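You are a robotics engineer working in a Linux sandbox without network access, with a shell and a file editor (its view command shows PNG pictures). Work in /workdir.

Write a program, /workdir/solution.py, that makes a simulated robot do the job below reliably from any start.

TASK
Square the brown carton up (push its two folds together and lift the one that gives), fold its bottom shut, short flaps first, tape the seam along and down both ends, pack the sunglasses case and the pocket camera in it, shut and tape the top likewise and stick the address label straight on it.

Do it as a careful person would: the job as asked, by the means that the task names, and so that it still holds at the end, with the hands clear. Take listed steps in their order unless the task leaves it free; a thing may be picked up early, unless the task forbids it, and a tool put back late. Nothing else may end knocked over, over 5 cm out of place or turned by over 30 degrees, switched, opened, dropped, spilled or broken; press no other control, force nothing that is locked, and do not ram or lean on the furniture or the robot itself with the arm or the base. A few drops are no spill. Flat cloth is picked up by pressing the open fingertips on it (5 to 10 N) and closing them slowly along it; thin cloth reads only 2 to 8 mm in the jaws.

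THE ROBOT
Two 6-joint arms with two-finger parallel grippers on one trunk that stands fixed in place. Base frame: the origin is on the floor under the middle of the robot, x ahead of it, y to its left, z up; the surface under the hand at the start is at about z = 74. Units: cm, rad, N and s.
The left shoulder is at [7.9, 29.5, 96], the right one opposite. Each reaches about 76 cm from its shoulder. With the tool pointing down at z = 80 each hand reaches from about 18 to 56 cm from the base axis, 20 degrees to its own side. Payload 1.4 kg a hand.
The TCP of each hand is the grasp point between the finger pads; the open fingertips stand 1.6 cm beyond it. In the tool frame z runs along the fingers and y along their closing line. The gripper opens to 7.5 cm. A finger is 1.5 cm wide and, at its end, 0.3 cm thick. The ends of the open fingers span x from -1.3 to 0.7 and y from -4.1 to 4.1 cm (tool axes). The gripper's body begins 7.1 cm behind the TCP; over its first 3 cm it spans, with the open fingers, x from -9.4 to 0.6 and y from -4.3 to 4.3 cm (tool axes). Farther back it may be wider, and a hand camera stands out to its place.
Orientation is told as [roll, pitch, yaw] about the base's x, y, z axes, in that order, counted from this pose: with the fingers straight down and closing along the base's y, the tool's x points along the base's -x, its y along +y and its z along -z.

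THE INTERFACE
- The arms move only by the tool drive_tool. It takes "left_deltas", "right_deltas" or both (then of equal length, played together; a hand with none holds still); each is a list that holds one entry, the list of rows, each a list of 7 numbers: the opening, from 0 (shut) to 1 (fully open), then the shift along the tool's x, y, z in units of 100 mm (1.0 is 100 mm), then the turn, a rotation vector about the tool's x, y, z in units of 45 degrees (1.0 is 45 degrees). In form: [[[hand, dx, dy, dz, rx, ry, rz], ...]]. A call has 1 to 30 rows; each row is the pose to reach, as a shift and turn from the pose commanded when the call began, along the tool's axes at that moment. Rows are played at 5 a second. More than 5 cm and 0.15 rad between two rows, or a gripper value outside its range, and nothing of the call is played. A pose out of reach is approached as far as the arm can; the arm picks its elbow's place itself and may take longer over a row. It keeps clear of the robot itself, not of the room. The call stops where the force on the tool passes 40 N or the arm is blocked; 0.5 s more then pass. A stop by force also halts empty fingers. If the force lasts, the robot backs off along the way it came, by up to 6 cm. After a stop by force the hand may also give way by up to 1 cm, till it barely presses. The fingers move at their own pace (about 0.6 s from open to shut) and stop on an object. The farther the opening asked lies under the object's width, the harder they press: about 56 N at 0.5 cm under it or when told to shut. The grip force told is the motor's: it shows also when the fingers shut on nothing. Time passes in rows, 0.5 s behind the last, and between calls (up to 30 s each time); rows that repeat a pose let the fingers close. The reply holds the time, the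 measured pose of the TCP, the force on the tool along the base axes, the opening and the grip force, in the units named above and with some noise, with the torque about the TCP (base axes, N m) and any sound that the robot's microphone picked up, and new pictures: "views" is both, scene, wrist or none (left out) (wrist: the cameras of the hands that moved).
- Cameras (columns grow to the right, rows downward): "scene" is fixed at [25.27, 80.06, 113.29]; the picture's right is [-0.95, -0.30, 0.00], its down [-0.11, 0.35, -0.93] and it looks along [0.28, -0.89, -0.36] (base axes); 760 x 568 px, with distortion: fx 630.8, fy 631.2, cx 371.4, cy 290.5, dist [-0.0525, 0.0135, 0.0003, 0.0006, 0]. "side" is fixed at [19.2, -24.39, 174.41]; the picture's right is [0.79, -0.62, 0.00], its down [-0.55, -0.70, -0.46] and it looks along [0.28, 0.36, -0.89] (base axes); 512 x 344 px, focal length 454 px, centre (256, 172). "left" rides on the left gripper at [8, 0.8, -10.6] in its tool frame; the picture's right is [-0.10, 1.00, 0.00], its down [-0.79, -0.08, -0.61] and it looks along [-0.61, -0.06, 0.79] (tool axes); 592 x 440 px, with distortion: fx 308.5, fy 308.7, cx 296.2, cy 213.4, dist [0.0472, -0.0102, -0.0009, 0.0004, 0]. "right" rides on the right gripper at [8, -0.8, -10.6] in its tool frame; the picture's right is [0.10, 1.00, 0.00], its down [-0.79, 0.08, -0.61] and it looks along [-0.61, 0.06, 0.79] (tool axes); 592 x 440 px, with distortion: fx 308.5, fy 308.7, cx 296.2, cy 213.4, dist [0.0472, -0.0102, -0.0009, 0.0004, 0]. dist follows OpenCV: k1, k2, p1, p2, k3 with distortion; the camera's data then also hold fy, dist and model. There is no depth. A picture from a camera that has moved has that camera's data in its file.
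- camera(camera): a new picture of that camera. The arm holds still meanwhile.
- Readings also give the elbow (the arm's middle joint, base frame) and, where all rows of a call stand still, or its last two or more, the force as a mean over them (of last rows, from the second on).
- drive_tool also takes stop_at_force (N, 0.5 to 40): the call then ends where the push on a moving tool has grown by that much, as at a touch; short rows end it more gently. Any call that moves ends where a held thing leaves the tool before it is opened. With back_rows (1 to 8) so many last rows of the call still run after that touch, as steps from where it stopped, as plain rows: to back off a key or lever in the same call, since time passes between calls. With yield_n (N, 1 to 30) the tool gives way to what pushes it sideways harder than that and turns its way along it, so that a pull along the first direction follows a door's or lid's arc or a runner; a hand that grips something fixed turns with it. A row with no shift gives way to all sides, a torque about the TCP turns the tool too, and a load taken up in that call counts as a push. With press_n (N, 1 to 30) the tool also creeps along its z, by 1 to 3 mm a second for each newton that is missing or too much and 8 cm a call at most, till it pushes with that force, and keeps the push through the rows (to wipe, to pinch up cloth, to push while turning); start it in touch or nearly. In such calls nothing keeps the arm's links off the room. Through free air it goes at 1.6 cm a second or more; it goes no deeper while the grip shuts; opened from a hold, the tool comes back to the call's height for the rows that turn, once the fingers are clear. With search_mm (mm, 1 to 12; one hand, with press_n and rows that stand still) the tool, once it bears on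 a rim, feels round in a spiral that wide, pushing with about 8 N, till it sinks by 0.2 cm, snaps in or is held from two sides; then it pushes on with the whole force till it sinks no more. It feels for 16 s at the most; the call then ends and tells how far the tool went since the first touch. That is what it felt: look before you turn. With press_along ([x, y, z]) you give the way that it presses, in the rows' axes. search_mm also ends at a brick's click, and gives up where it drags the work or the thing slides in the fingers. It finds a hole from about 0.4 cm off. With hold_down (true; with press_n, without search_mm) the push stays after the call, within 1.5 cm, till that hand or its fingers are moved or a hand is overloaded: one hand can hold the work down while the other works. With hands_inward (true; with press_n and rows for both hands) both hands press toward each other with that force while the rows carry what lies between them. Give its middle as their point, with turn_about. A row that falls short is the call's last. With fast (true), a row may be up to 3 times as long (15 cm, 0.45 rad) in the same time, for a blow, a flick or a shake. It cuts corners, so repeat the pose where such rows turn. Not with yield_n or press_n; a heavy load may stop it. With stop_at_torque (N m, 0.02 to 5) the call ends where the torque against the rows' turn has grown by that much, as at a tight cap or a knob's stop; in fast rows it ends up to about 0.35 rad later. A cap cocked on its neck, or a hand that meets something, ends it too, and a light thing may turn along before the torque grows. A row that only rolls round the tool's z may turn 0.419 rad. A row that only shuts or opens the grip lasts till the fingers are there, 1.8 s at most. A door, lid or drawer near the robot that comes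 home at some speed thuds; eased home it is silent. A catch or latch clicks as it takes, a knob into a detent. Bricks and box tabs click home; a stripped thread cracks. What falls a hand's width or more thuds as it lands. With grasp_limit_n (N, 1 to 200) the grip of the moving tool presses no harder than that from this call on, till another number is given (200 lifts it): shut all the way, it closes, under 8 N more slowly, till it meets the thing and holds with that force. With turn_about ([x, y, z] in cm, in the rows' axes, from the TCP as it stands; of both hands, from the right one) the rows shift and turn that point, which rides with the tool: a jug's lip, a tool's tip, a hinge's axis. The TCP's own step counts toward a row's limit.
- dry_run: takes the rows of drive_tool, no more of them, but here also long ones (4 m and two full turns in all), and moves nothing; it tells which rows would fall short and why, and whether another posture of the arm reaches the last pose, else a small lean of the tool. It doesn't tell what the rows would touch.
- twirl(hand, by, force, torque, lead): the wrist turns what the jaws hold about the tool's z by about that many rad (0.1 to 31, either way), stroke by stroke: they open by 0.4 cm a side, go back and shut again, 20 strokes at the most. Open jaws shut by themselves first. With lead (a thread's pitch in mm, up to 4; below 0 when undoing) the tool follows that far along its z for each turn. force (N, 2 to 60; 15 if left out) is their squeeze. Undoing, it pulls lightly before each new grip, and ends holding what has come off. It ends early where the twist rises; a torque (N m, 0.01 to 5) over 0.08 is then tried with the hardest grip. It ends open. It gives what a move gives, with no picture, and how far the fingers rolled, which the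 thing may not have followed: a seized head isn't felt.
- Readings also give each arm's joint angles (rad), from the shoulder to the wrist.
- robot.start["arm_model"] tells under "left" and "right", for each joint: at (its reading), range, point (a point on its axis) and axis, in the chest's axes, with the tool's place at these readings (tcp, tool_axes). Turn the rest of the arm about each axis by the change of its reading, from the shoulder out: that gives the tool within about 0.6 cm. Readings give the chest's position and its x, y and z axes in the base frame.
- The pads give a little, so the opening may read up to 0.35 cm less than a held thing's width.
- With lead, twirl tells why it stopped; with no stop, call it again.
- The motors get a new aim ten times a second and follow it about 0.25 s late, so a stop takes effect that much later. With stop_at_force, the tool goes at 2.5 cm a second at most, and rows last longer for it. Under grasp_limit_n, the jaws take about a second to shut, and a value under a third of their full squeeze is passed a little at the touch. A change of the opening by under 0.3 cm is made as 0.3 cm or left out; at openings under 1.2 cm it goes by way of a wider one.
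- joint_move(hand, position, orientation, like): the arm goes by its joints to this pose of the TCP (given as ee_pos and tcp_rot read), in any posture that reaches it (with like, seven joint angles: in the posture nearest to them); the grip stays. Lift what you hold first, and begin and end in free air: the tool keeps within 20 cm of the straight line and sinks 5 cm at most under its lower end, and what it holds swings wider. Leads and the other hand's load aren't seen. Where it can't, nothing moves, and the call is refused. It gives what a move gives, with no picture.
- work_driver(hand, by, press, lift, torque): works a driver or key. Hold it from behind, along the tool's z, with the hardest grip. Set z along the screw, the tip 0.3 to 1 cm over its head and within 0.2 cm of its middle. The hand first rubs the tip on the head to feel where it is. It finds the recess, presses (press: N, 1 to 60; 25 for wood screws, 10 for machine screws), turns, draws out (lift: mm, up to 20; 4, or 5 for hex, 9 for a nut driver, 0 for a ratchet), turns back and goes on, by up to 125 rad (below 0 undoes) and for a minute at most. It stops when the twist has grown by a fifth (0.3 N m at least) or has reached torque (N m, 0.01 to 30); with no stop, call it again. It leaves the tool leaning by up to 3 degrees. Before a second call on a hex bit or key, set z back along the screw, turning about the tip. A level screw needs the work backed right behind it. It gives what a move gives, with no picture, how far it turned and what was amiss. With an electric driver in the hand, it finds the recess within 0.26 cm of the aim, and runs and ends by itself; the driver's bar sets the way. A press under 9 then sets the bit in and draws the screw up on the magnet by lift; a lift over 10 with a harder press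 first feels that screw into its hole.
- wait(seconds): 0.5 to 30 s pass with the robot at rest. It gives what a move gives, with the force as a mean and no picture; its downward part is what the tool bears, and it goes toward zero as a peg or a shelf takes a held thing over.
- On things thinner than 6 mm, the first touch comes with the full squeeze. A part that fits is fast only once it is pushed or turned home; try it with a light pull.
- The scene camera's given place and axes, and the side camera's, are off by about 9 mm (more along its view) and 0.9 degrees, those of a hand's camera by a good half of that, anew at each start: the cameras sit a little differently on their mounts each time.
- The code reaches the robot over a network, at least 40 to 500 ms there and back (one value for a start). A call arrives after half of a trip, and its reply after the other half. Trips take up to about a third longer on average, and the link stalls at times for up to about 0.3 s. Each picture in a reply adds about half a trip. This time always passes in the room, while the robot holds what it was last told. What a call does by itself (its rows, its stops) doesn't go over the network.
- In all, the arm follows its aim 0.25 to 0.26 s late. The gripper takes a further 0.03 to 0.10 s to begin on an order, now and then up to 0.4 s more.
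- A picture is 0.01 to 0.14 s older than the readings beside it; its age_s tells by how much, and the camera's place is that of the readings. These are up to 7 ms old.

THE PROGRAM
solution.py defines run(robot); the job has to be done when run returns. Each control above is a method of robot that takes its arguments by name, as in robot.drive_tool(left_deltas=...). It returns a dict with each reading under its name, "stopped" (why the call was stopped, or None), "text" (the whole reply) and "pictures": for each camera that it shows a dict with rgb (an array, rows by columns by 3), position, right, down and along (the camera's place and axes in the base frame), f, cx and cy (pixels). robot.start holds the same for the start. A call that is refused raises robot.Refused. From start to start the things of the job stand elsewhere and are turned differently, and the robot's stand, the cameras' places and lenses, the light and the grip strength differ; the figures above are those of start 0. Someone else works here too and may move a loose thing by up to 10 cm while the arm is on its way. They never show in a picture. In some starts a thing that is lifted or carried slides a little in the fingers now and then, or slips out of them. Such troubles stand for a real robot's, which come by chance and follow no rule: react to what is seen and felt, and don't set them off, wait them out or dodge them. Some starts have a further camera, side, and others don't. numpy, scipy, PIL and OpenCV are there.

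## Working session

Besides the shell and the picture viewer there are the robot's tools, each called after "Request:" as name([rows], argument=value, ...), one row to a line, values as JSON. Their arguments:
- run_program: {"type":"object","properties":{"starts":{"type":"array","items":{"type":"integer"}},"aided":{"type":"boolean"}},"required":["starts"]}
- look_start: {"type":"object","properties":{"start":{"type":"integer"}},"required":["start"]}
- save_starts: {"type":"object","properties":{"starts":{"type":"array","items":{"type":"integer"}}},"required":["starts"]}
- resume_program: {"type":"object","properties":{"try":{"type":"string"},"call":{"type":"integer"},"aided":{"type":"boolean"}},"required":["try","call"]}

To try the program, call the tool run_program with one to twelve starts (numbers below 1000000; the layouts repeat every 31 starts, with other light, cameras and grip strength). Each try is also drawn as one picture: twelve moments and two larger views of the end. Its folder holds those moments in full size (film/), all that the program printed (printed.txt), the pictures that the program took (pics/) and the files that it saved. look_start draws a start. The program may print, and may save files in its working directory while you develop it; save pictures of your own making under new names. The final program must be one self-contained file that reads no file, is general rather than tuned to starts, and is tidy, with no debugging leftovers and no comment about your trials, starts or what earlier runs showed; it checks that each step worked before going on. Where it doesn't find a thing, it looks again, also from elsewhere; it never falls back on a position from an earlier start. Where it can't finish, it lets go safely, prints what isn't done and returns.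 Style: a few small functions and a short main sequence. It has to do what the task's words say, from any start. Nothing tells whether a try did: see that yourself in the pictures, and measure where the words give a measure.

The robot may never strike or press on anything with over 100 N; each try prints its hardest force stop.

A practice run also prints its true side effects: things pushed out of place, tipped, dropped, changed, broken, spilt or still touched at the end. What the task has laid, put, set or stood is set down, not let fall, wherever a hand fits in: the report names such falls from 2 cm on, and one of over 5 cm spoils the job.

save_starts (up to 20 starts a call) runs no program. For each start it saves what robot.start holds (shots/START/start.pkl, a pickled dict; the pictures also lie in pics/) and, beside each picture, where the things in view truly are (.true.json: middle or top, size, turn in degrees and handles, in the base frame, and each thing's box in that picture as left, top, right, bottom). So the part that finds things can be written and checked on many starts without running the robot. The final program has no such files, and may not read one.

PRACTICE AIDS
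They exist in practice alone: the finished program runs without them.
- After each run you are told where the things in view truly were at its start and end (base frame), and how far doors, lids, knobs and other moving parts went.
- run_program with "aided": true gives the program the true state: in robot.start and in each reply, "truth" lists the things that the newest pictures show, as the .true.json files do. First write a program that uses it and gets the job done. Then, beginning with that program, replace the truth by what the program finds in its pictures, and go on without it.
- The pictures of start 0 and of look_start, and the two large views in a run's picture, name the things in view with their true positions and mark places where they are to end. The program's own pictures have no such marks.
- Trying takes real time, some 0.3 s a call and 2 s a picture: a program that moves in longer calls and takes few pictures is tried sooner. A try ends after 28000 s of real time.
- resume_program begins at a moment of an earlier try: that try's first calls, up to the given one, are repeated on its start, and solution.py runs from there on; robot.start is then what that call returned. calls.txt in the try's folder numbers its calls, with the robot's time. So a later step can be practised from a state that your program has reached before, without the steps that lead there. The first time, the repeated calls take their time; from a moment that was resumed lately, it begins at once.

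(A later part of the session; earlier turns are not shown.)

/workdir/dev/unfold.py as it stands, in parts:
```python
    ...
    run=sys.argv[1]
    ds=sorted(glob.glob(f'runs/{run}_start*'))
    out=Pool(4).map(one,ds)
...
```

```bash
cd /workdir && dev/pm 098_start258 0.6 4 497-624; sed -n 495,570p runs/098_start258/calls.txt | cut -c1-160; cat src/b3_job.py
```

```text
21
495 839.5 s camera
496 843.9 s drive_tool
497 845.6 s drive_tool
498 847.0 s drive_tool
499 850.9 s drive_tool
500 852.1 s wait
501 853.3 s drive_tool
502 854.6 s drive_tool
503 855.9 s drive_tool
504 857.3 s drive_tool
505 858.8 s drive_tool
506 860.0 s drive_tool
507 863.9 s drive_tool
508 865.2 s wait
509 865.3 s camera
510 865.5 s camera
511 869.7 s drive_tool
512 871.4 s drive_tool
513 872.8 s drive_tool
514 876.7 s drive_tool
515 877.9 s wait
516 879.1 s drive_tool
517 880.4 s drive_tool
518 881.6 s drive_tool
519 883.5 s drive_tool
520 884.9 s drive_tool
521 886.2 s drive_tool
522 890.1 s drive_tool
523 891.3 s wait
524 891.5 s camera
525 891.7 s camera
526 895.5 s drive_tool
527 897.2 s drive_tool
528 898.6 s drive_tool
529 902.7 s drive_tool
530 903.8 s wait
531 905.1 s drive_tool
532 906.3 s drive_tool
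533 907.6 s drive_tool
534 909.1 s drive_tool
535 910.5 s drive_tool
536 911.9 s drive_tool
537 915.4 s drive_tool
538 916.6 s wait
539 916.8 s camera
540 917.0 s camera
541 920.8 s drive_tool
542 922.5 s drive_tool
543 923.9 s drive_tool
544 927.8 s drive_tool
545 928.9 s wait
546 930.2 s drive_tool
547 931.5 s drive_tool
548 932.7 s drive_tool
549 934.2 s drive_tool
550 935.6 s drive_tool
551 936.9 s drive_tool
552 940.5 s drive_tool
553 941.7 s wait
554 941.9 s camera
555 942.1 s camera
556 946.0 s drive_tool
557 947.6 s drive_tool
558 949.0 s drive_tool
559 952.9 s drive_tool
560 954.1 s wait
561 955.3 s drive_tool
562 956.6 s drive_tool
563 957.8 s drive_tool
564 959.3 s drive_tool
565 960.8 s drive_tool
566 962.0 s drive_tool
567 965.5 s drive_tool
568 966.7 s wait
569 966.9 s camera
570 967.1 s camera


# ---------------------------------------------------------------- finding the things

def viewing_way(point, azimuth, slant, distance, roll=0.0):
    """A pose that has a point in the free half of the hand's picture."""
    sight = tool(azimuth, slant, roll)
    R = sight @ turn(Y, 17)
    return Way(point - distance * sight[:, 2] + R @ vec(-8, 0, 12.2), R, WIDE)


def safe_to_look(job, hand, way):
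    """Whether a hand can go to a way, well over the things on the table and away from the robot itself."""
    q, margin = hand.joints(way)
    if margin < 9 or q[2] > 116:
        return False
    balls = hand.balls(way)
    return ((balls[:, 2] - balls[:, 3]).min() > 92 and balls[:, 0].max() < 56 and clearance(balls, SHOULDERS) > 2
            and clearance(balls, job.carton_space()) > 2 and gap_between(balls, hand.other.balls(rest_way(hand.other, 15))) > 6)


def varied_viewpoints(job, hand, point, count):
    """Poses to see a point from that differ as much as they can in every joint, in the order of the wrist's roll."""
    options = itertools.product(range(-180, 180, 20), (20, 35, 50, 62), (36, 46), (-90, -45, 0, 45, 90))
    ways = [way for way in (viewing_way(point, *option) for option in options) if safe_to_look(job, hand, way)]
    angles = np.array([hand.joints(way)[0] for way in ways])
    scaled, chosen = angles / angles.std(0), [0]
    while len(chosen) < count:
        chosen.append(np.linalg.norm(scaled[:, None] - scaled[chosen], axis=2).min(1).argmax())
    return [ways[k] for k in sorted(chosen, key=lambda k: angles[k, 5])]


def with_flaps_up(box):
    return box.moved(z=(FLAP - HIGH) / 2), CARTON + (1, 1, FLAP / 2 + 0.5)


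def open_to_view(job, point, hand, way):
    """1 if the line of sight from a way to a point passes well clear of the label feeder and the carton."""
    if job.feeder is None or norm(point - job.feeder.p) < 5:
        return 1
    sight = unit(way.p + way.R @ (hand.mount.p - FINGERTIP) - point)
    line = beads(point + 4 * sight, point + 20 * sight, 0, 9)
    past_carton = clearance(line, [with_flaps_up(job.carton)]) if norm((point - job.carton.p)[:2]) > 12 else 1
    return min(clearance(line, job.feeder_blocks()) / 5, past_carton)


def next_viewpoint(job, hands, point, views):
    """The handiest hand and pose to see a point from, well away from where the views were taken."""
    def viewpoints():
        options = itertools.product(range(-120, 121, 15), (-4, 8, 20, 32, 44, 56), (30, 36, 44, 52), (0, -45, 45))
        for (aside, *more), hand in itertools.product(sorted(options, key=lambda option: abs(option - vec(0, 30, 44, 0)) @ (1, 2, 2, 0.7)), hands):
            way = viewing_way(point, heading(point - shoulder(hand.side)) + aside, *more)
            if all(norm(way.p - view.reading.at(*FINGERTIP)) > 9 for view in views[-3:]) and safe_to_look(job, hand, way):
                yield hand, way
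    return easiest(viewpoints(), functools.partial(open_to_view, job, point)) or (hands[0], rest_way(hands[0], -10))


def view_from(job, hand, way):
    job.rig.travel({hand: way, hand.other: rest_way(hand.other, 15)}, must_arrive=False)
    return take_views(job.rig, [hand])


def take_views(rig, hands):
    rig.call("wait", seconds=0.6)
    return [hand.look() for hand in hands]


def calibrate(rig, views, flat):
    """Work out the arms' errors from views of the flat carton. Tells where it lies and how well each view agrees."""
    def sighting(view):
        """The carton's edges in one view, wherever the arm's errors have put them."""
        rough = search(tube_parts, flat, [view], 7, range(-12, 13, 3))[0]

        def scene(numbers):
            return tube_parts(rough.child(nudge(numbers)))
        return view.edges(scene(fit(scene, np.zeros(6), (2, 2, 1, 3, 3, 3), [view])[0]), 3)

    def scene(numbers):
        for view in views:
            view.camera = view.hand.camera(view.reading, numbers[3:].reshape(2, -1)[int(view.hand.side < 0)])
        return corners_of(tube_parts(level(*numbers[:2], TABLE, numbers[2])))

    def misses(numbers):
        corners = scene(numbers)
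        return np.concatenate([found.misses(view, corners) for found, view in zip(edges, views)])
    spread = np.r_[10, 10, 20, ERROR_SPREAD, ERROR_SPREAD] / 4    # edge points share their errors, so they count for less
    numbers = guess = np.r_[flat.p[:2], flat.yaw, np.zeros(len(spread) - 3)]
    edges = [sighting(view) for view in views]
    for scale in (20, 6, 2, 0.7, 0.7):
        numbers = solve(misses, numbers, guess, spread, scale, rounds=1)
        corners, flat = scene(numbers), level(*numbers[:2], TABLE, numbers[2])
        if scale <= 2:
            edges = [view.edges(tube_parts(flat), 3 + scale) for view in views]
    for hand, errors in zip(rig.hands, numbers[3:].reshape(2, -1)):
        hand.errors = errors
    return flat, vec(*(found.agreeing(view, corners) for found, view in zip(edges, views)))


def table_edge(views):
    """How far ahead of the robot the pale table begins."""
    xs = np.arange(14, 42, 0.5)
    rows = [np.linspace((x, -15, TABLE), (x, 40, TABLE), 100) for x in xs]
    pale, in_sight = np.transpose([sum(view.share("white", row) for view in views) for row in rows])
    shares = pale / (in_sight + 20)
    return xs[(shares[3:] - shares[:-3]).argmax()] + 0.75


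class Job:
    """The robot, and what it knows of the things on the table."""

    def __init__(self, robot):
        self.rig = Rig(robot)
        self.carton = self.gun = self.gun_home = self.gun_board = self.tray = self.feeder = self.leaflet = self.edge = self.spot = self.tape_spot = self.label = None
        self.loose = {}    # what still lies on the tray
        self.opened = 2.0    # the angle between the carton's walls
        self.flaps = np.zeros(4)    # how far the left, right, far and near flap are folded in
        self.carton_seen_at = None    # after how many moves

    def is_shut(self):
        return self.flaps[2:].min() > 80

    def carton_space(self):
        """A block that holds the carton and its flaps."""
        if self.carton is None:
            return []
        top = self.carton.p[2] + (FLAP * cosd(self.flaps.min()) if self.carton.p[2] > TABLE else SHORT * sind(self.opened) + 1)
        return [(level(*self.carton.p[:2], TABLE, self.carton.yaw), vec(13, 13, top - TABLE))]

    def blocks(self, *but):
        """What the hands have to keep clear of."""
        blocks = [*self.boards(), *self.feeder_blocks(), (self.leaflet, vec(5, 26, 15))]
        blocks += [(frame, SIZES[name] / 2) for name, frame in self.loose.items() if name not in but]
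        blocks += [(Frame(self.gun.at(*ROLL), turn(Z, angle)), vec(4.9, 2.7, 2.9)) for angle in (0, 60, 120)]
        return blocks + [(self.gun.moved(-9.3, -1.7), vec(6, 1.1, 1.7)), (self.gun.moved(11, -3.5), vec(4.3, 2.8, 2.9))]

    def feeder_blocks(self):
        return [(self.feeder.moved(2.9, 0, -3.8), vec(5.4, 5.9, 3.75)), (self.feeder.moved(-2.85, 0, -0.15), vec(0.35, 4.8, 0.1))]

    def boards(self):
        return [(self.tray, TRAY), (self.gun_board, GUN_BOARD)]

    def room_around(self, spot, half):
        """How far a rectangle on the table is from the tray and the tape gun's board."""
        grid = itertools.product(np.linspace(-half[0], half[0], 7), np.linspace(-half[1], half[1], 9), TRAY[2:])
        return clearance(np.pad(spot.p + np.array(list(grid)) @ spot.R.T, ((0, 0), (0, 1))), self.boards())

    def is_free(self, spot, from_edge, from_tray):
        """Whether the carton can stand on a spot."""
        return spot.p[0] >= self.edge + from_edge and self.room_around(spot, CARTON) > from_tray

    def free_spot(self, x, yaw):
        """The place nearest to the robot's middle where the carton can stand."""
        return easiest([(level(x, y, TABLE, yaw),) for y in np.arange(0, 20, 0.5)], lambda spot: self.is_free(spot, 0, 2.5))[0]

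    def find(self, what, model, guess, hands, enough=0.62, **options):
        """Look for a thing from one place after another, till it is plain or two looks agree. Two hands look first from where they rest."""
        views, aim = [], guess
        for _ in range(7):
            views += view_from(self, *next_viewpoint(self, hands, aim.p, views)) if views or len(hands) == 1 else take_views(self.rig, hands)
            frame, shape, share = locate(model, guess, views[-3:], **options)
            self.seen(what, frame, shape, share, views[-3:], model)
            if share > enough or share > 0.45 and aim is not guess and frame.near(aim, 0.7, 4):
                self.rig.travel({hand: rest_way(hand) for hand in self.rig.hands})
                return frame, shape, views[-3:]
            aim = frame if share > 0.35 else guess
        raise Trouble(f"the {what} was not found")

    def find_lying(self, angles, foot=FLAP):
        """Where the carton lies, and how far it is open: about one of the angles."""
        if self.carton_seen_at != self.rig.moves:
            self.carton, (self.opened,), _ = self.find("lying carton", functools.partial(tube_parts, foot=foot), level(*self.carton.p[:2], TABLE, self.carton.yaw),
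                                                       self.rig.hands, shapes=[(angle,) for angle in angles], slack=(3,))
            self.carton_seen_at = self.rig.moves
        return self.carton

    def find_upright(self):
        """Where the carton stands. A flap that plainly stands otherwise than expected is noted."""
        if self.carton_seen_at != self.rig.moves:
            self.carton, shape, views = self.find("carton", carton_parts, self.carton, self.rig.hands, shapes=[(0, *self.flaps)], slack=CARTON_SLACK)
            self.carton_seen_at = self.rig.moves
            for k, others in enumerate([] if self.is_shut() else [(0, 28, 86)] * 2 + [(0, 52)] * 2):
                angles = (shape[k + 1], *others)
                scores = [sum(view.agreement(carton_parts(self.carton, *shape[:k + 1], angle, *shape[k + 2:]), ZERO[None])[0] for view in views) for angle in angles]
                if max(scores) > scores[0] + 7:
                    self.flaps[k] = angles[np.argmax(scores)]
                    self.note("FLAP", k, vec(*scores))
        return self.carton

    def find_gun(self):
        self.gun = self.find("tape gun", gun_parts, self.gun, [self.rig.left], 0.75)[0]
        return self.gun

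    def over_tray(self, place):
        return (abs(self.tray.local(place.p)) < TRAY)[:2].all()

    def resting_at(self, name, place):
        """An item at a place, on the tray or beside it."""
        floor = TRAY_TOP if self.over_tray(place) else TABLE
        return level(*place.p[:2], floor + SIZES[name][2] / 2, place.yaw)

    def find_loose(self, name):
        found, _, views = self.find(name, MODELS[name], self.loose[name], [self.rig.right], span=13, turns=range(-48, 49, 6))
        self.loose[name] = locate(MODELS[name], self.resting_at(name, found), views, 1, (0,))[0]
        return self.loose[name]

    def find_label_on_feeder(self):
        self.feeder, _, views = self.find("label", feeder_parts, self.feeder, [self.rig.right], span=13, turns=range(-48, 49, 6))
        white, in_sight = sum(view.share("white", np.linspace(self.feeder.at(-2, y), self.feeder.at(5, y), 20)) for view in views for y in (-3, 0, 3))
        expect(white > in_sight / 4, "the label is not on its feeder")
        return self.feeder

    def last_look(self, hand, what, frame):
        """Where the hand that is about to take a thing sees it, unless it has been moved."""
        views = [hand.look()]
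        (near, _, share), (anywhere, _, best) = locate(MODELS[what], frame, views, 1, (0,)), locate(MODELS[what], frame, views)
        self.seen(what, near, (), share, views, MODELS[what])
        expect(best < max(0.5, share + 0.05) or anywhere.near(frame, 2, 10), f"the {what} has been moved")
        return near if share > 0.5 else frame

    def find_hanging_label(self, hand, guess):
        def label(numbers):
            return guess.moved(BENDS_AT).child(nudge(numbers[:6])).moved(-BENDS_AT)

        def scene(numbers):
            return hanging_parts(label(numbers), numbers[6])
        views = take_views(self.rig, [hand])
        starts = [vec(x, y, 0, 0, 0, angle, SAG) for x, y, angle in itertools.product((0, 1.5), (0, -1.5, 1.5), (0, -12, 12))]
        numbers, (share,) = max((fit(scene, start, (0.6, 0.6, 0.4, 3, 5, 8, 6), views, (20, 14, 8, 5, 3)) for start in starts), key=lambda found: found[1][0])
        self.seen("hanging", label(numbers), numbers, share, views, lambda frame, *numbers: scene(vec(*numbers)))
        expect(share > 0.22, "the label is not in the jaws")
        return label(numbers)


def get_to_know_arms(job):
    """Find the flat carton and use it to work out the arms' errors. Tells the views that were taken of it."""
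    rig = job.rig
    rig.travel({hand: above(hand, hand.way, 103) for hand in rig.hands})
    for swing in (-40, -25, -55):
        rig.travel({hand: rest_way(hand, swing) for hand in rig.hands})
        flat = search(tube_parts, level(45, 20, TABLE, 0), take_views(rig, rig.hands), 18, range(-40, 41, 5))[0]
        views = [view for hand in rig.hands for way in varied_viewpoints(job, hand, flat.at(0, -SHORT / 2), 9) for view in view_from(job, hand, way)]
        job.carton, shares = calibrate(rig, views, flat)
        job.note("calibrated", (shares * 100).round(), *(hand.errors for hand in rig.hands))
        if np.median(shares) > 0.6:
            return views
    raise Trouble("the flat carton was not found")


def survey(job):
    job.edge = table_edge(get_to_know_arms(job))
    job.gun = job.find("tape gun", gun_parts, level(45, 41, GUN_HEIGHT, 0), [job.rig.left], 0.75, span=16)[0]
    job.gun_board = job.gun.moved(0.7, 0, TABLE + TRAY[2] - GUN_HEIGHT)
    job.tray = job.find("tray", tray_parts, level(48, -23, TABLE + TRAY[2], 0), [job.rig.right], 0.5, span=20, turns=range(0, 360, 10))[0]
    job.loose = on_tray(job.tray)
    job.feeder = job.loose["label"]
    job.leaflet = level(max(60, job.carton.p[0] + 15) + 5, job.carton.p[1] - SHORT / 2, TABLE, 0)
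    job.spot, job.tape_spot = job.free_spot(max(36, job.edge + 8.5), 0), job.free_spot(max(38.5, job.edge + 10.5), TAPING_YAW)
```

View /workdir/tmp/m.png

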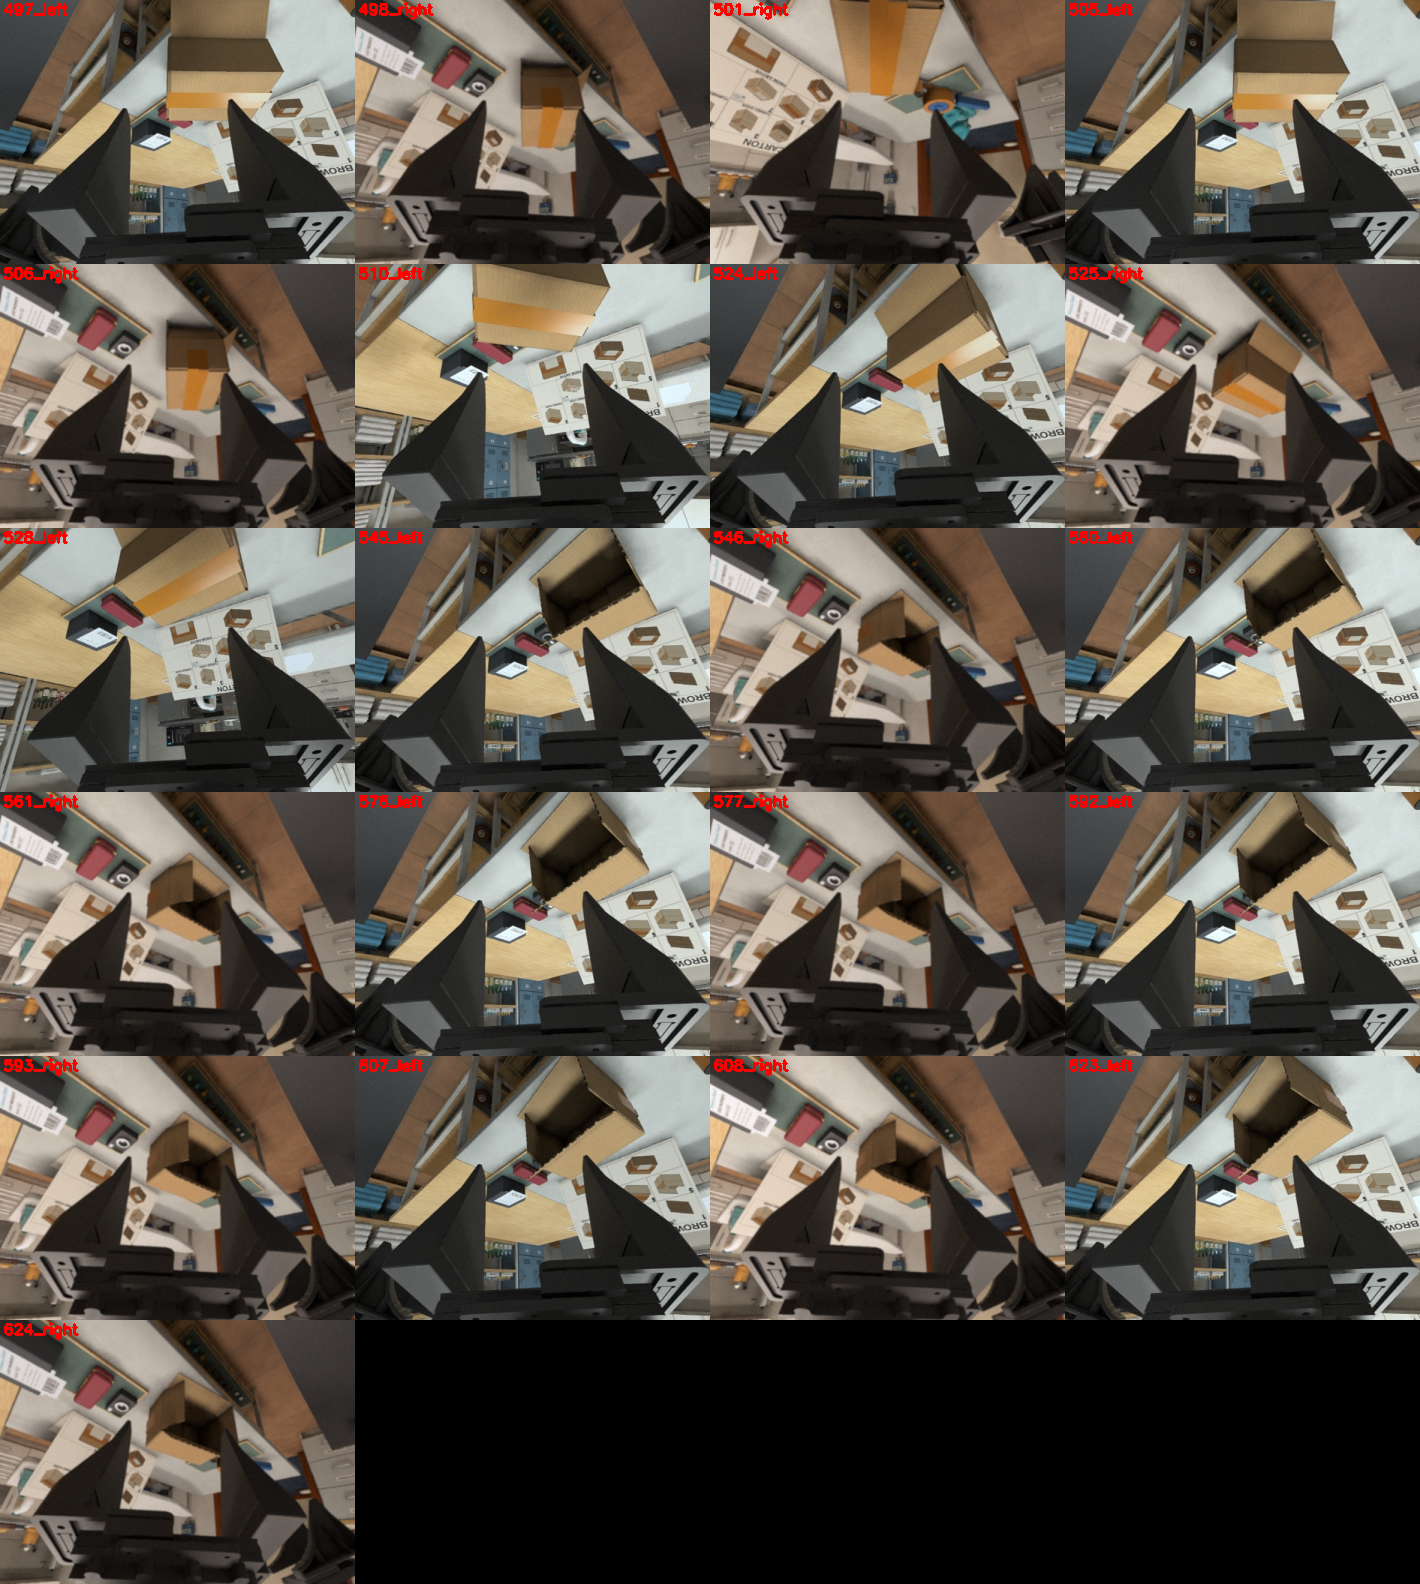

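```bash
cd /workdir && ls runs/098_start258/pics | grep png | tr '\n' ' '; dev/pm 098_start258 0.5 5 200-444; cat src/b2_models.py | sed -n 1,90p
```

```text
000_left.png 000_right.png 000_scene.png 000_side.png 004_left.png 006_right.png 010_left.png 013_left.png 017_left.png 020_left.png 024_left.png 028_left.png 032_left.png 035_left.png 039_left.png 043_right.png 046_right.png 050_right.png 054_right.png 057_right.png 061_right.png 064_right.png 068_right.png 071_right.png 075_left.png 080_right.png 084_right.png 088_left.png 089_right.png 102_left.png 103_right.png 124_left.png 125_right.png 160_left.png 161_right.png 176_left.png 177_right.png 193_left.png 194_right.png 197_left.png 214_left.png 215_right.png 219_left.png 245_left.png 246_right.png 259_left.png 260_right.png 263_left.png 266_right.png 282_left.png 283_right.png 287_left.png 304_left.png 305_right.png 308_left.png 358_left.png 359_right.png 362_right.png 367_left.png 372_left.png 385_left.png 389_left.png 390_right.png 393_right.png 397_left.png 401_left.png 413_right.png 444_right.png 497_left.png 498_right.png 501_right.png 505_left.png 506_right.png 510_left.png 524_left.png 525_right.png 528_left.png 545_left.png 546_right.png 560_left.png 561_right.png 576_left.png 577_right.png 592_left.png 593_right.png 607_left.png 608_right.png 623_left.png 624_right.png 28


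# ---------------------------------------------------------------- what the things look like

def block(colour, frame, xs, ys, zs):
    return Part(colour, frame.p + np.array(list(itertools.product(xs, ys, zs))) @ frame.R.T)


def disc(colour, frame, radius, zs):
    return Part(colour, np.array([frame.at(radius * cosd(angle), radius * sind(angle), z) for angle in range(0, 360, 15) for z in zs]))


def rounded(colour, frame, size, bevel):
    corners = [block(colour, frame, *np.outer(size / 2 - bevel * (1 - axis), (-1, 1))).corners for axis in (X, Y, Z)]
    return Part(colour, np.vstack(corners))


def tube_parts(tube, angle=2, foot=FLAP):
    """The carton lying on its front wall, opened by an angle. Its frame is under that wall's middle; foot is its far end's length."""
    def panel(y, z, slope, width, half, layer):
        frame = Frame(tube.at(0, y, z), tube.R @ turn(X, -slope))
        return [block("card", frame, (-half, half), (-width, 0), layer),
                block("card", frame, (-half - FLAP, half + foot), (BOARD - width, -BOARD), layer)]
    under, over = (-BOARD, 0), (0, BOARD)
    bottom = [block("card", tube, (HIGH / 2,), (-LONG / 2, LONG / 2), (0, SHORT))] if foot < FLAP else []
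    return (panel(LONG / 2, BOARD, 0, LONG, HIGH / 2, under) + panel(-LONG / 2, BOARD, angle, SHORT, HIGH / 2 - BOARD, under)
            + panel(LONG / 2, BOARD, angle, SHORT, HIGH / 2 - BOARD, over)
            + panel(LONG / 2 - SHORT * cosd(angle), BOARD + SHORT * sind(angle), 0, LONG, HIGH / 2, over) + bottom)


def carton_parts(box, shear, *angles):
    """The upright carton. Its frame lies amid the upper hinges; the angles are its left, right, far and near flap's."""
    across = turn(Z, shear)
    slant = np.column_stack([across[:, 0], Y, Z])
    parts = [block("card", Frame(box.p, box.R @ slant), (-CARTON[0], CARTON[0]), (-CARTON[1], CARTON[1]), (max(TABLE - box.p[2], BOARD - HIGH - FLAP), -BOARD / 2))]
    sides = [(across @ turn(Z, 90 * end), end * LONG / 2 * Y - BOARD * Z, SHORT) for end in (1, -1)]
    sides += [(turn(Z, 90 - 90 * end), end * SHORT / 2 * across[:, 0], LONG) for end in (1, -1)]
    for (outward, hinge, width), angle in zip(sides, angles):
        flap = box.child(Frame(hinge, outward @ turn(Y, -angle)))
        parts.append(block("card", flap, (0, BOARD), (BOARD - width / 2, width / 2 - BOARD), (0, FLAP)))
    return parts


def gun_parts(gun):
    """The tape gun's handle and hub."""
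    return [rounded("blue", gun.moved(-8.32, -1.69), vec(13.15, 2.14, 3.34), 0.38), disc("blue", gun.moved(*ROLL), 3.56, (2.5,))]


def tape_parts(gun):
    """The tape on the gun, from its roll to the roller."""
    return [Part("tape", corners_of([disc("tape", gun.moved(*middle), radius, (-2.4, 2.4)) for middle, radius in ((ROLL, 5.4), (ROLLER, ROLLER_RADIUS))]))]


def case_parts(case):
    return [rounded("red", case, SIZES["case"], 0.6)]


def camera_parts(camera):
    """The pocket camera's body, lens ring and flash."""
    return [block("dark", camera, (-2.7, 2.7), (-4.7, 4.7), (-1.7, 0.7)), disc("white", camera.moved(0, -1.3), 2.0, (1.6,)),
            block("white", camera, (0.6, 1.6), (2.05, 3.75), (0.8,))]


def label_parts(label, start=-LABEL_LENGTH / 2):
    return [block("white", label, (start, LABEL_LENGTH / 2), (-LABEL_WIDTH / 2, LABEL_WIDTH / 2), (0,))]


def hanging_parts(label, sag):
    """A label whose free end hangs down from the end that is held."""
    held = Frame(label.at(BENDS_AT), label.R @ turn(Y, -sag))
    return label_parts(label, BENDS_AT) + [block("white", held, (-LABEL_LENGTH / 2 - BENDS_AT, 0), (-LABEL_WIDTH / 2, LABEL_WIDTH / 2), (0,))]


def feeder_parts(label):
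    return label_parts(label) + [block("dark", label, (-2.9, 8.4), (-5.9, 5.9), (-7.5, -0.2))]


MODELS = {"tape gun": gun_parts, "case": case_parts, "camera": camera_parts}


def on_tray(tray):
    """Where to begin looking for the case, the pocket camera and the label."""
    return {"case": tray.moved(-4.5, 0, 2.5), "camera": tray.moved(-12.8, 0, 2.3), "label": tray.moved(7.3, 0, 8.1)}


def tray_parts(tray):
    things = on_tray(tray)
    return [block("green", tray, (-15.8, 15.8), (-7.8, 7.8), (TRAY[2],))] + case_parts(things["case"]) + feeder_parts(things["label"])
```

View /workdir/tmp/m.png

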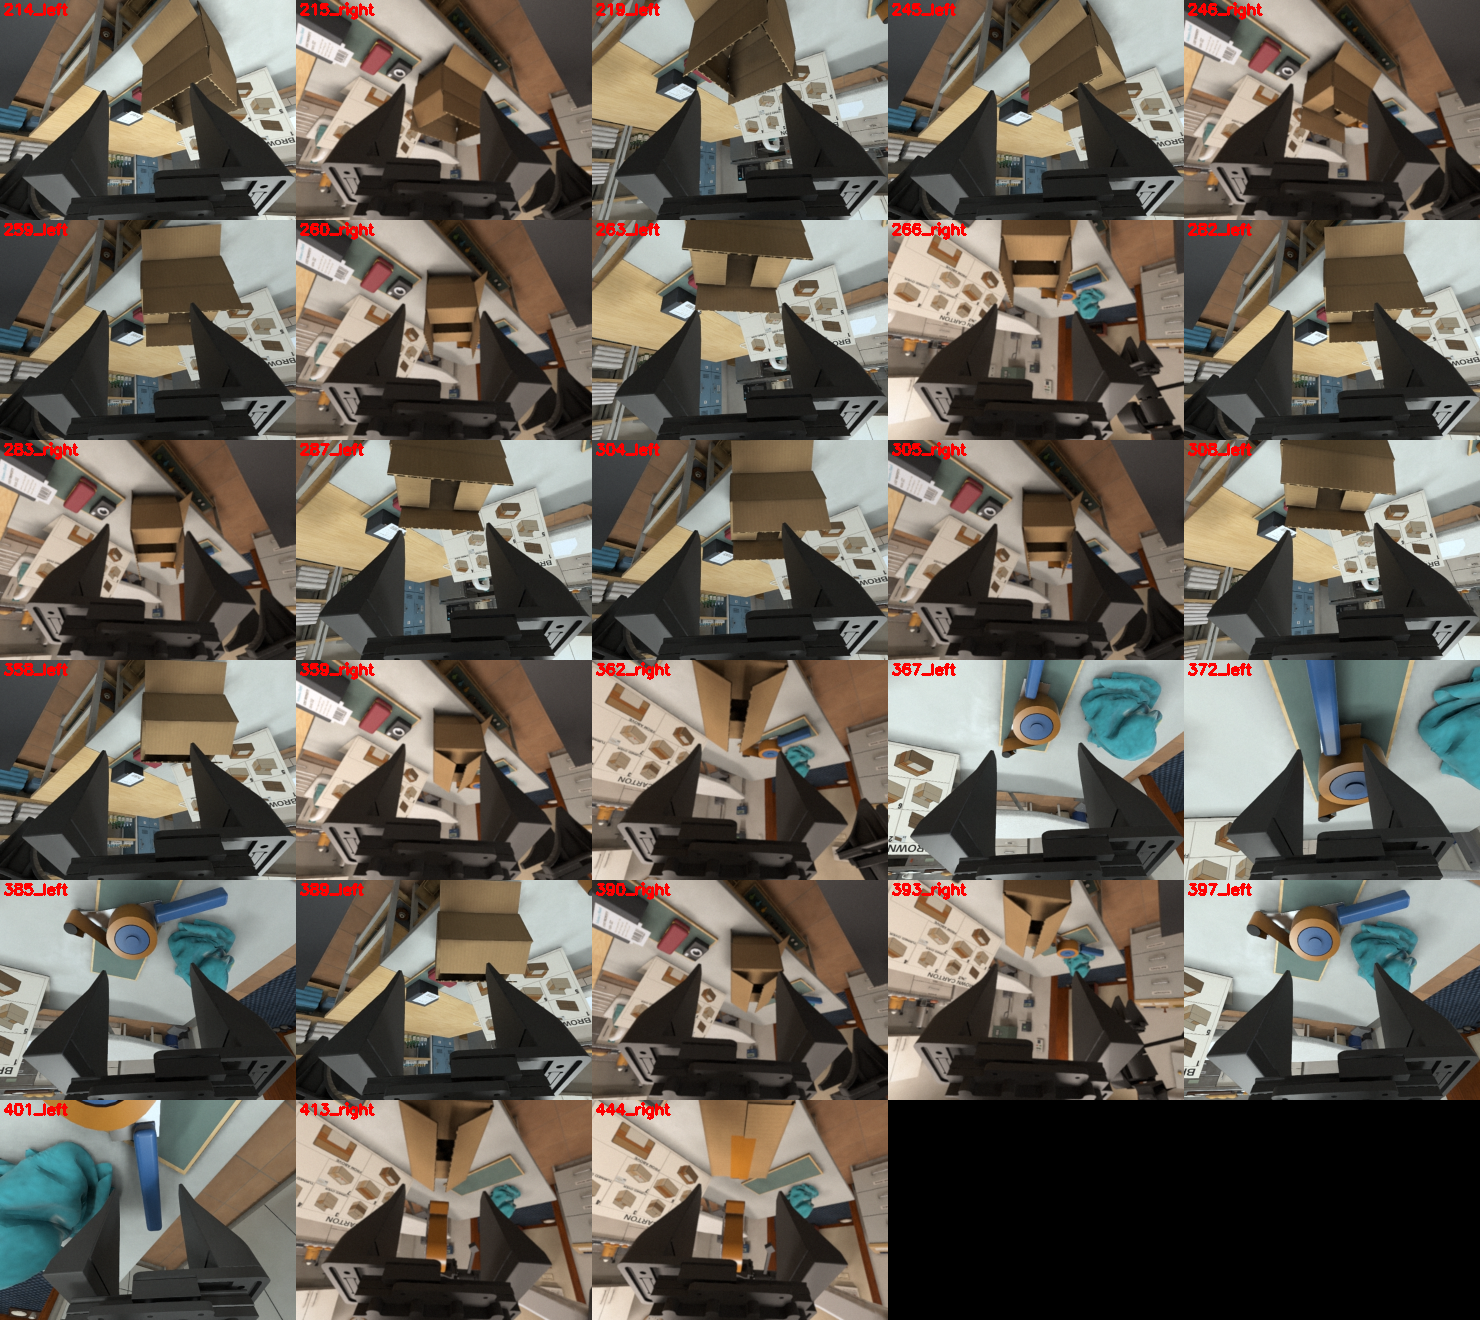

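```bash
cd /workdir && dev/pm 098_start258 0.6 4 88-197; cp tmp/m.png tmp/m1.png; ls runs/098_start258/film; cat src/b1_sight.py
```

```text
13
00_0s.png
01_35s.png
02_70s.png
03_100s.png
04_150s.png
05_223s.png
06_312s.png
07_454s.png
08_632s.png
09_742s.png
10_870s.png
11_991s.png


# ---------------------------------------------------------------- seeing

# Each colour is a line between two shades (log red/green, log blue/green), a width, and a range of log brightness against the table's.
COLOURS = {"card": ((0.20, -0.42), (0.38, -0.80), 0.19, -1.7, 1), "tape": ((0.38, -0.74), (0.72, -1.60), 0.22, -2.2, 1),
           "red": ((0.60, 0.10), (1.30, 0.25), 0.35, -2.6, 1), "blue": ((-0.35, 0.36), (-0.65, 0.60), 0.27, -2.0, 1),
           "green": ((-0.18, -0.03), (-0.36, -0.10), 0.13, -1.7, 1), "white": ((-0.03, 0.06), (0.06, -0.12), 0.16, -0.25, 1),
           "dark": ((0.0, 0.06), (0.05, -0.08), 0.10, -5, -0.35)}
FINGERS = np.array([(0, 440), (0, 320), (185, 155), (235, 155), (235, 325), (345, 325), (345, 150), (400, 150), (592, 320), (592, 440)])


def soft(value):
    """A smooth step from 0 to 1 where the value turns positive."""
    return 0.5 + 0.5 * np.tanh(value)


def sample(image, pixels):
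    """The values of an image at pixels (column, row), and 0 outside it."""
    return map_coordinates(image, (pixels[..., 1], pixels[..., 0]), order=1)


class Part(NamedTuple):
    """A convex piece of a thing."""
    colour: str
    corners: np.ndarray


def corners_of(parts):
    return np.vstack([part.corners for part in parts])


class Edges(NamedTuple):
    """Points on an outline, as mixes of the parts' corners, and where a picture shows them."""
    mix: np.ndarray
    normal: np.ndarray
    pixel: np.ndarray
    weight: np.ndarray
    in_sight: np.ndarray

    def misses(self, view, corners):
        return ((view.project(self.mix @ corners) - self.pixel) * self.normal).sum(1) * self.weight

    def agreeing(self, view, corners):
        """Which share of the outline lies on the edges, if enough of it is in sight."""
        hits = (self.weight > 0) & (abs(self.misses(view, corners)) < 1.6)
        return hits @ self.in_sight / max(self.in_sight.sum(), 0.6 * len(hits), 1)


class View:
    """A picture from a hand's camera, free of distortion and of colour cast, with the place it was taken from."""

    def __init__(self, hand, picture):
        self.hand, self.reading = hand, camera_frame(picture).child(hand.mount.inverse())
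        self.camera, self.maps = hand.camera(self.reading, hand.errors), {}
        self.focal, self.centre = vec(picture["f"], picture.get("fy", picture["f"])), vec(picture["cx"], picture["cy"])
        lens = np.column_stack([np.diag(self.focal), self.centre]).tolist() + [[0, 0, 1]]
        self.rgb = cv2.undistort(np.asarray(picture["rgb"], np.uint8), np.array(lens), vec(*picture.get("dist", [0] * 5)))
        levels = np.log(cv2.GaussianBlur(self.rgb.astype(np.float32), (0, 0), 0.7) + 3)
        shade, light = levels[..., ::2] - levels[..., 1:2], levels[..., 1]
        if hand.grey is None:
            pale = (light > np.percentile(light, 60)) & (np.abs(shade).max(2) < 0.25)
            hand.grey = np.median(shade[pale], 0), np.median(light[pale])
        self.shade, self.light = shade - hand.grey[0], light - hand.grey[1]
        fingers = cv2.fillPoly(np.zeros(light.shape, np.uint8), [FINGERS], 1) & (self.light < -0.6)
        self.clear = cv2.erode(np.float32(self.rgb.any(2) & ~fingers.astype(bool)), np.ones((5, 5)))

    def likeness(self, colour):
        if colour not in self.maps:
            a, b, width, darkest, lightest = map(np.float32, COLOURS[colour])
            share = ((self.shade - a) @ (b - a) / ((b - a) @ (b - a))).clip(0, 1)
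            off = np.linalg.norm(self.shade - a - share[..., None] * (b - a), axis=2)
            likeness = soft(3 - 3 * off / width) * soft(6 * (self.light - darkest)) * soft(6 * (lightest - self.light))
            printed = colour == "white"
            self.maps[colour] = cv2.morphologyEx(likeness, cv2.MORPH_CLOSE, np.ones((7, 7))) if printed else likeness
        return self.maps[colour]

    def project(self, points):
        local = self.camera.local(points)
        return self.centre + self.focal * local[..., :2] / local[..., 2:].clip(1.5)

    def share(self, colour, points):
        """How many of the points show a colour, and how many are in sight."""
        pixels = self.project(points)
        in_sight = sample(self.clear, pixels)
        return vec((sample(self.likeness(colour), pixels) * in_sight).sum(), in_sight.sum())

    def outline(self, parts, colour, spacing):
        """Points along the outline of the parts of a colour, as mixes of corners, and their outward normals."""
        corners, mixes, normals, first = corners_of(parts), [], [], 0
        pixels, single, covered = self.project(corners), np.eye(len(corners)), np.zeros(self.light.shape, np.uint8)
        for part in parts:
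            if part.colour == colour:
                ring = first + cv2.convexHull(np.float32(pixels[first:first + len(part.corners)]), returnPoints=False)[:, 0]
                cv2.fillConvexPoly(covered, np.int32(16 * pixels[ring]), 1, shift=4)
                for a, b in zip(ring, np.roll(ring, -1)):
                    count = int(norm(corners[b] - corners[a]) / spacing + 0.7)
                    shares = (np.arange(count)[:, None] + 0.5) / max(count, 1)
                    mixes.append((1 - shares) * single[a] + shares * single[b])
                    normals += [unit((pixels[b] - pixels[a])[::-1] * (1, -1))] * count
            first += len(part.corners)
        mix, normal = np.vstack(mixes), np.reshape(normals, (-1, 2))
        outer = sample(np.float32(covered), self.project(mix @ corners) + 2.5 * normal) < 0.3
        return mix[outer], normal[outer]

    def agreement(self, parts, shifts):
        """For each shift of the parts, how much of their outline has their colour inside it and not outside."""
        total = 0
        for colour in {part.colour for part in parts}:
            mix, normal = self.outline(parts, colour, 1.6)
            pixels, likeness = self.project(mix @ corners_of(parts) + shifts[:, None]), cv2.blur(self.likeness(colour), (5, 5))
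            inside, outside = sample(likeness, pixels - 6 * normal), sample(likeness, pixels + 6 * normal)
            total = total + ((inside * (1.3 - outside) - 0.3) * sample(self.clear, pixels + 6 * normal)).sum(1)
        return total

    def edges(self, parts, reach):
        """Where, within some pixels of the parts' outline, their colour ends."""
        found, steps = [], np.arange(-reach - 2, reach + 2.1, 0.5)
        for colour in {part.colour for part in parts}:
            mix, normal = self.outline(parts, colour, 0.7)
            pixel, offsets = self.project(mix @ corners_of(parts)), steps[4:-4]
            inside, clear = (sample(image, pixel[:, None] + steps[:, None] * normal[:, None]) for image in (self.likeness(colour), self.clear))
            fall = (inside[:, :-8] - inside[:, 8:]).clip(0) * clear[:, 8:]
            best = (fall * np.exp(-0.5 * (offsets / reach) ** 2)).argmax(1)
            slope = (inside[:, 3:-5] - inside[:, 5:-3]).clip(0) * (abs(offsets - offsets[best, None]) <= 2) + 1e-9
            strength = fall[np.arange(len(best)), best]
            found.append((mix, normal, pixel + (slope @ offsets / slope.sum(1))[:, None] * normal, strength * (strength > 0.35), clear.min(1)))
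        return Edges(*map(np.concatenate, zip(*found)))


def solve(misses, start, guess, spread, scale, rounds=2):
    """The numbers that make the misses least, keeping within about spread of the guess and making light of misses over scale."""
    numbers, spread = np.array(start, float), np.array(spread, float)
    for _ in range(rounds):
        now, step = misses(numbers), np.zeros(len(numbers))
        slopes = np.column_stack([(misses(numbers + 1e-3 * change) - now) * 1e3 for change in np.diag(spread)])
        for _ in range(4):
            trust = slopes.T / (scale ** 2 + (now + slopes @ step) ** 2)
            step = -np.linalg.solve(trust @ slopes + np.eye(len(step)), trust @ now + (numbers - guess) / spread)
        numbers = numbers + step * spread
    return numbers


def fit(scene, guess, spread, views, reaches=(12, 8, 5, 3, 3)):
    """Change a scene's numbers until its outline lies on the edges in the views. Tells them, and which share of it does in each view."""
    numbers = guess
    for reach in reaches:
        edges = [view.edges(scene(numbers), reach) for view in views]

        def misses(trial):
            corners = corners_of(scene(trial))
            return np.concatenate([found.misses(view, corners) for found, view in zip(edges, views)])
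        numbers = solve(misses, numbers, guess, spread, reach / 4)
    corners = corners_of(scene(numbers))
    return numbers, vec(*(found.agreeing(view, corners) for found, view in zip(edges, views)))


def search(model, guess, views, span, turns, shapes=((),)):
    """The frame within a span of the guess, turned by one of the turns, and the shape with which a model agrees best with the views."""
    shifts = np.array(list(itertools.product(np.arange(-span, span + 0.1), np.arange(-span, span + 0.1), [0])))
    options = list(itertools.product(map(guess.turned, turns), shapes))
    scores = np.array([sum(view.agreement(model(frame, *shape), shifts) for view in views) for frame, shape in options])
    option, shift = np.unravel_index(scores.argmax(), scores.shape)
    frame, shape = options[option]
    return Frame(frame.p + shifts[shift], frame.R), shape


def locate(model, guess, views, span=11, turns=range(-30, 31, 6), shapes=((),), slack=()):
    """Where a thing stands level near a guess, its shape's numbers, and how much of its outline the best view shows there."""
    def place(numbers):
        return level(*numbers[:2], guess.p[2], numbers[2])
    rough, shape = search(model, guess, views, span, turns, shapes)
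    numbers, shares = fit(lambda numbers: model(place(numbers), *numbers[3:]), np.r_[rough.p[:2], rough.yaw, shape], np.r_[1, 1, 3, slack], views)
    return place(numbers), numbers[3:], shares.max()
```

View /workdir/tmp/m1.png

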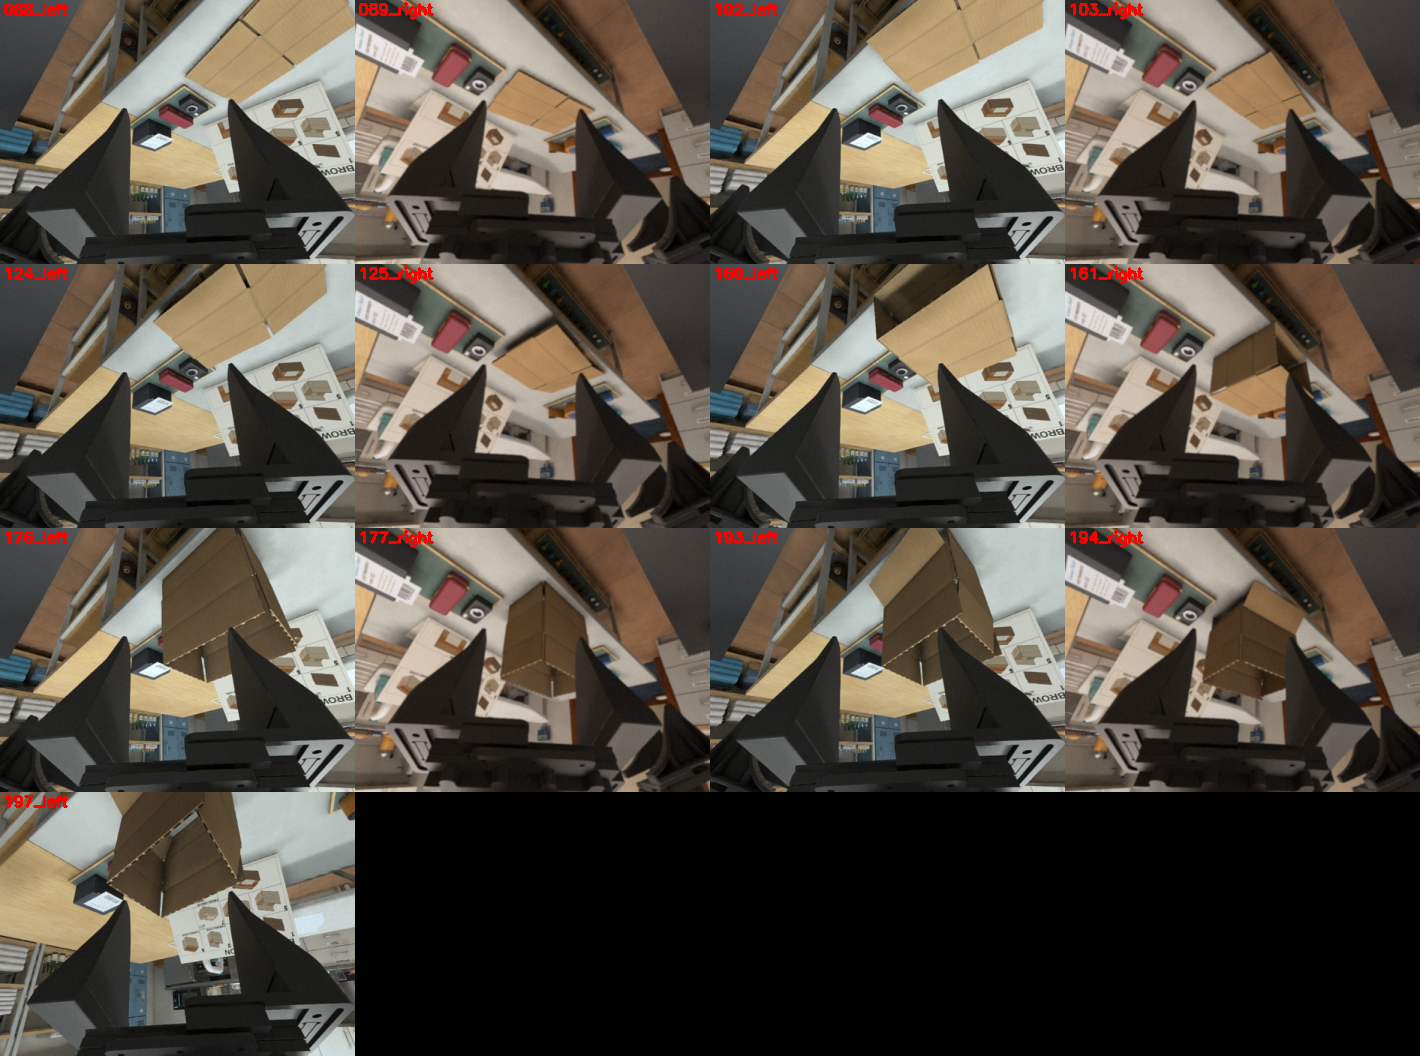

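```bash
cd /workdir && sed -i "s|ds=sorted(glob.glob(f'runs/{run}_start\*'))|ds=[d for d in sorted(glob.glob(f'runs/{run}_start*')) if os.path.isdir(d) and 'labelled' in open(d+'/printed.txt').read()]|" dev/unfold.py && OMP_NUM_THREADS=1 python3 dev/unfold.py 098; sed -n 165,195p runs/098_start258/calls.txt; cat dev/mk dev/st.py; ls src dev; cat src/x9.py 2>/dev/null || cat dev/x9.py
```

```text
165 285.8 s camera
166 288.4 s drive_tool
167 290.7 s drive_tool
168 291.8 s drive_tool
169 293.3 s drive_tool
170 294.8 s drive_tool
171 295.9 s wait
172 297.1 s wait
173 298.2 s wait
174 300.7 s drive_tool
175 302.1 s drive_tool
176 303.8 s drive_tool
177 304.8 s drive_tool
178 305.7 s drive_tool
179 308.1 s drive_tool
180 309.4 s wait
181 309.6 s camera
182 309.8 s camera
183 312.3 s drive_tool
184 313.6 s wait
185 313.7 s camera
186 316.3 s drive_tool
187 319.0 s drive_tool
188 320.4 s drive_tool
189 321.9 s drive_tool
190 322.9 s drive_tool
191 324.0 s drive_tool
192 325.2 s drive_tool
193 326.2 s drive_tool
194 327.3 s drive_tool
195 328.3 s drive_tool
#!/usr/bin/env python3
# mk exp.py [run_prefix call]  -> solution.py (dev build)
import sys,glob,pickle,base64
s=''.join(open(f).read() for f in sorted(glob.glob('/workdir/src/*.py')))+open('/workdir/dev/harness.py').read()
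def stream(run,name):
    f=open(sorted(glob.glob(f'/workdir/runs/{run}*'))[-1]+'/'+name,'rb')
    while True:
        try: yield pickle.load(f)
        except EOFError: return
if len(sys.argv)>2:
    L=[(next(r['clock'] for k,r in stream(run,'replies.pkl') if k==int(n)),next(st for st in stream(run,'state.pkl') if st[0]==int(n))) for run,n in zip(sys.argv[2::2],sys.argv[3::2])]
    s=s.replace('RESUME = None','RESUME = '+repr(base64.b64encode(pickle.dumps(L)).decode()))
import os
s=s.replace('QUIET = ()','QUIET = '+repr(tuple(os.environ.get('Q','').split(',')))+'; UNTIL = '+os.environ.get('U','0'))
compile(s,'s','exec')
open('/workdir/solution.py','w').write(s+open('/workdir/dev/'+sys.argv[1]).read())
import sys,glob,pickle,numpy as np,cv2,subprocess,types
src=''.join(open(f).read() for f in sorted(glob.glob('/workdir/src/*.py')))+open('/workdir/dev/harness.py').read()
S=types.ModuleType('S'); sys.modules['S']=S; exec(compile(src,'S','exec'),S.__dict__); S.print=print
def stream(p):
    f=open(p,'rb')
    while True:
        try: yield pickle.load(f)
        except EOFError: return
def rd(run): return sorted(glob.glob(f'/workdir/runs/{run}*'))[-1]
def job_at(run,n):
    st=S.dec(next(s for k,s in stream(rd(run)+'/state.pkl') if k==n))
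    pic=dict(position=[0,0,0],right=S.X,down=S.Y,along=S.Z)
    fake=type('F',(),dict(start=dict(pictures=dict(left=pic,right=pic),**{m+k:v for m in('left','right') for k,v in(('_ee_pos',[30,0,100]),('_tcp_rot',[0,0,0]),('_gripper_width',7.5))})))
    j=S.Job(fake); vars(j).update(st['job']); j.T=st['T']; j.note=lambda *a:0
    for h,d in zip(j.rig.hands,st['hands']): vars(h).update(d)
    return j
def call_of(run,pat):
    import re
    return [int(m[1]) for l in open(rd(run)+'/out.txt') if (m:=re.match(r'\[(\d+)\] '+pat,l))]
dev:
body.py
c1.py
c10.py
c2.py
c3.py
c4.py
c5.py
c6.py
c7.py
c8.py
c9.py
col.py
cr.py
dry
e1.py
e2.py
e3.py
e4.py
e5.py
e6.py
e7.py
e8.py
ed.py
ends.py
ends2.py
f1.py
f2.py
f3.py
f4.py
f5.py
f6.py
f7.py
final
fo
g1.py
g10.py
g11.py
g12.py
g13.py
g14.py
g15.py
g16.py
g2.py
g3.py
g4.py
g5.py
g6.py
g7.py
g8.py
g9.py
h1.py
h2.py
harness.py
kin.py
labs.py
lay.py
lib0.py
m.py
mk
mock
mont.py
o
oldharness.py
out.txt
p.py
pm
r
reach.py
replay
rp
st.py
strip.py
sv
t1.py
t2.py
t3.py
t4.py
t5.py
t6.py
t7.py
ti
tr
unfold.py
v.py
viz.py
x1.py
x10.py
x11.py
x2.py
x20.py
x21.py
x3.py
x4.py
x5.py
x6.py
x7.py
x8.py
x9.py
y1.py

src:
a_core.py
b0_things.py
b1_sight.py
b2_models.py
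b3_job.py
c_steps.py
d_taping.py
e_packing.py
f_label.py
g_main.py
STEPS = [(survey,), (square_up,), (stand_up, 'job.spot', 'FLAP'), (fold_short_flaps,), (lambda job: 0,), (fold_long_flaps,), (turn_gun,), (tape_seam,),
         (slide_carton, 'job.spot.moved(4, 2)'), (lay_on_side,), (stand_up, 'job.spot', '0.5'), (drag_to, 'packing_spot(job)'), (pack_case,), (pack_camera,), (drag_to, 'job.spot', '3'), (fold_short_flaps,),
         (lambda job: 0,), (fold_long_flaps,), (tape_seam,), (return_gun,), (make_way_for_label,), (place_label,), (press_label,)]
def experiment(job):
    while job.done < (UNTIL or len(STEPS)):
        f, *a = STEPS[job.done]; job.done += 1; a = [eval(x, globals(), dict(job=job)) for x in a]
        attempt(job, f, *a)
        job.note('== ' + f.__name__)
```

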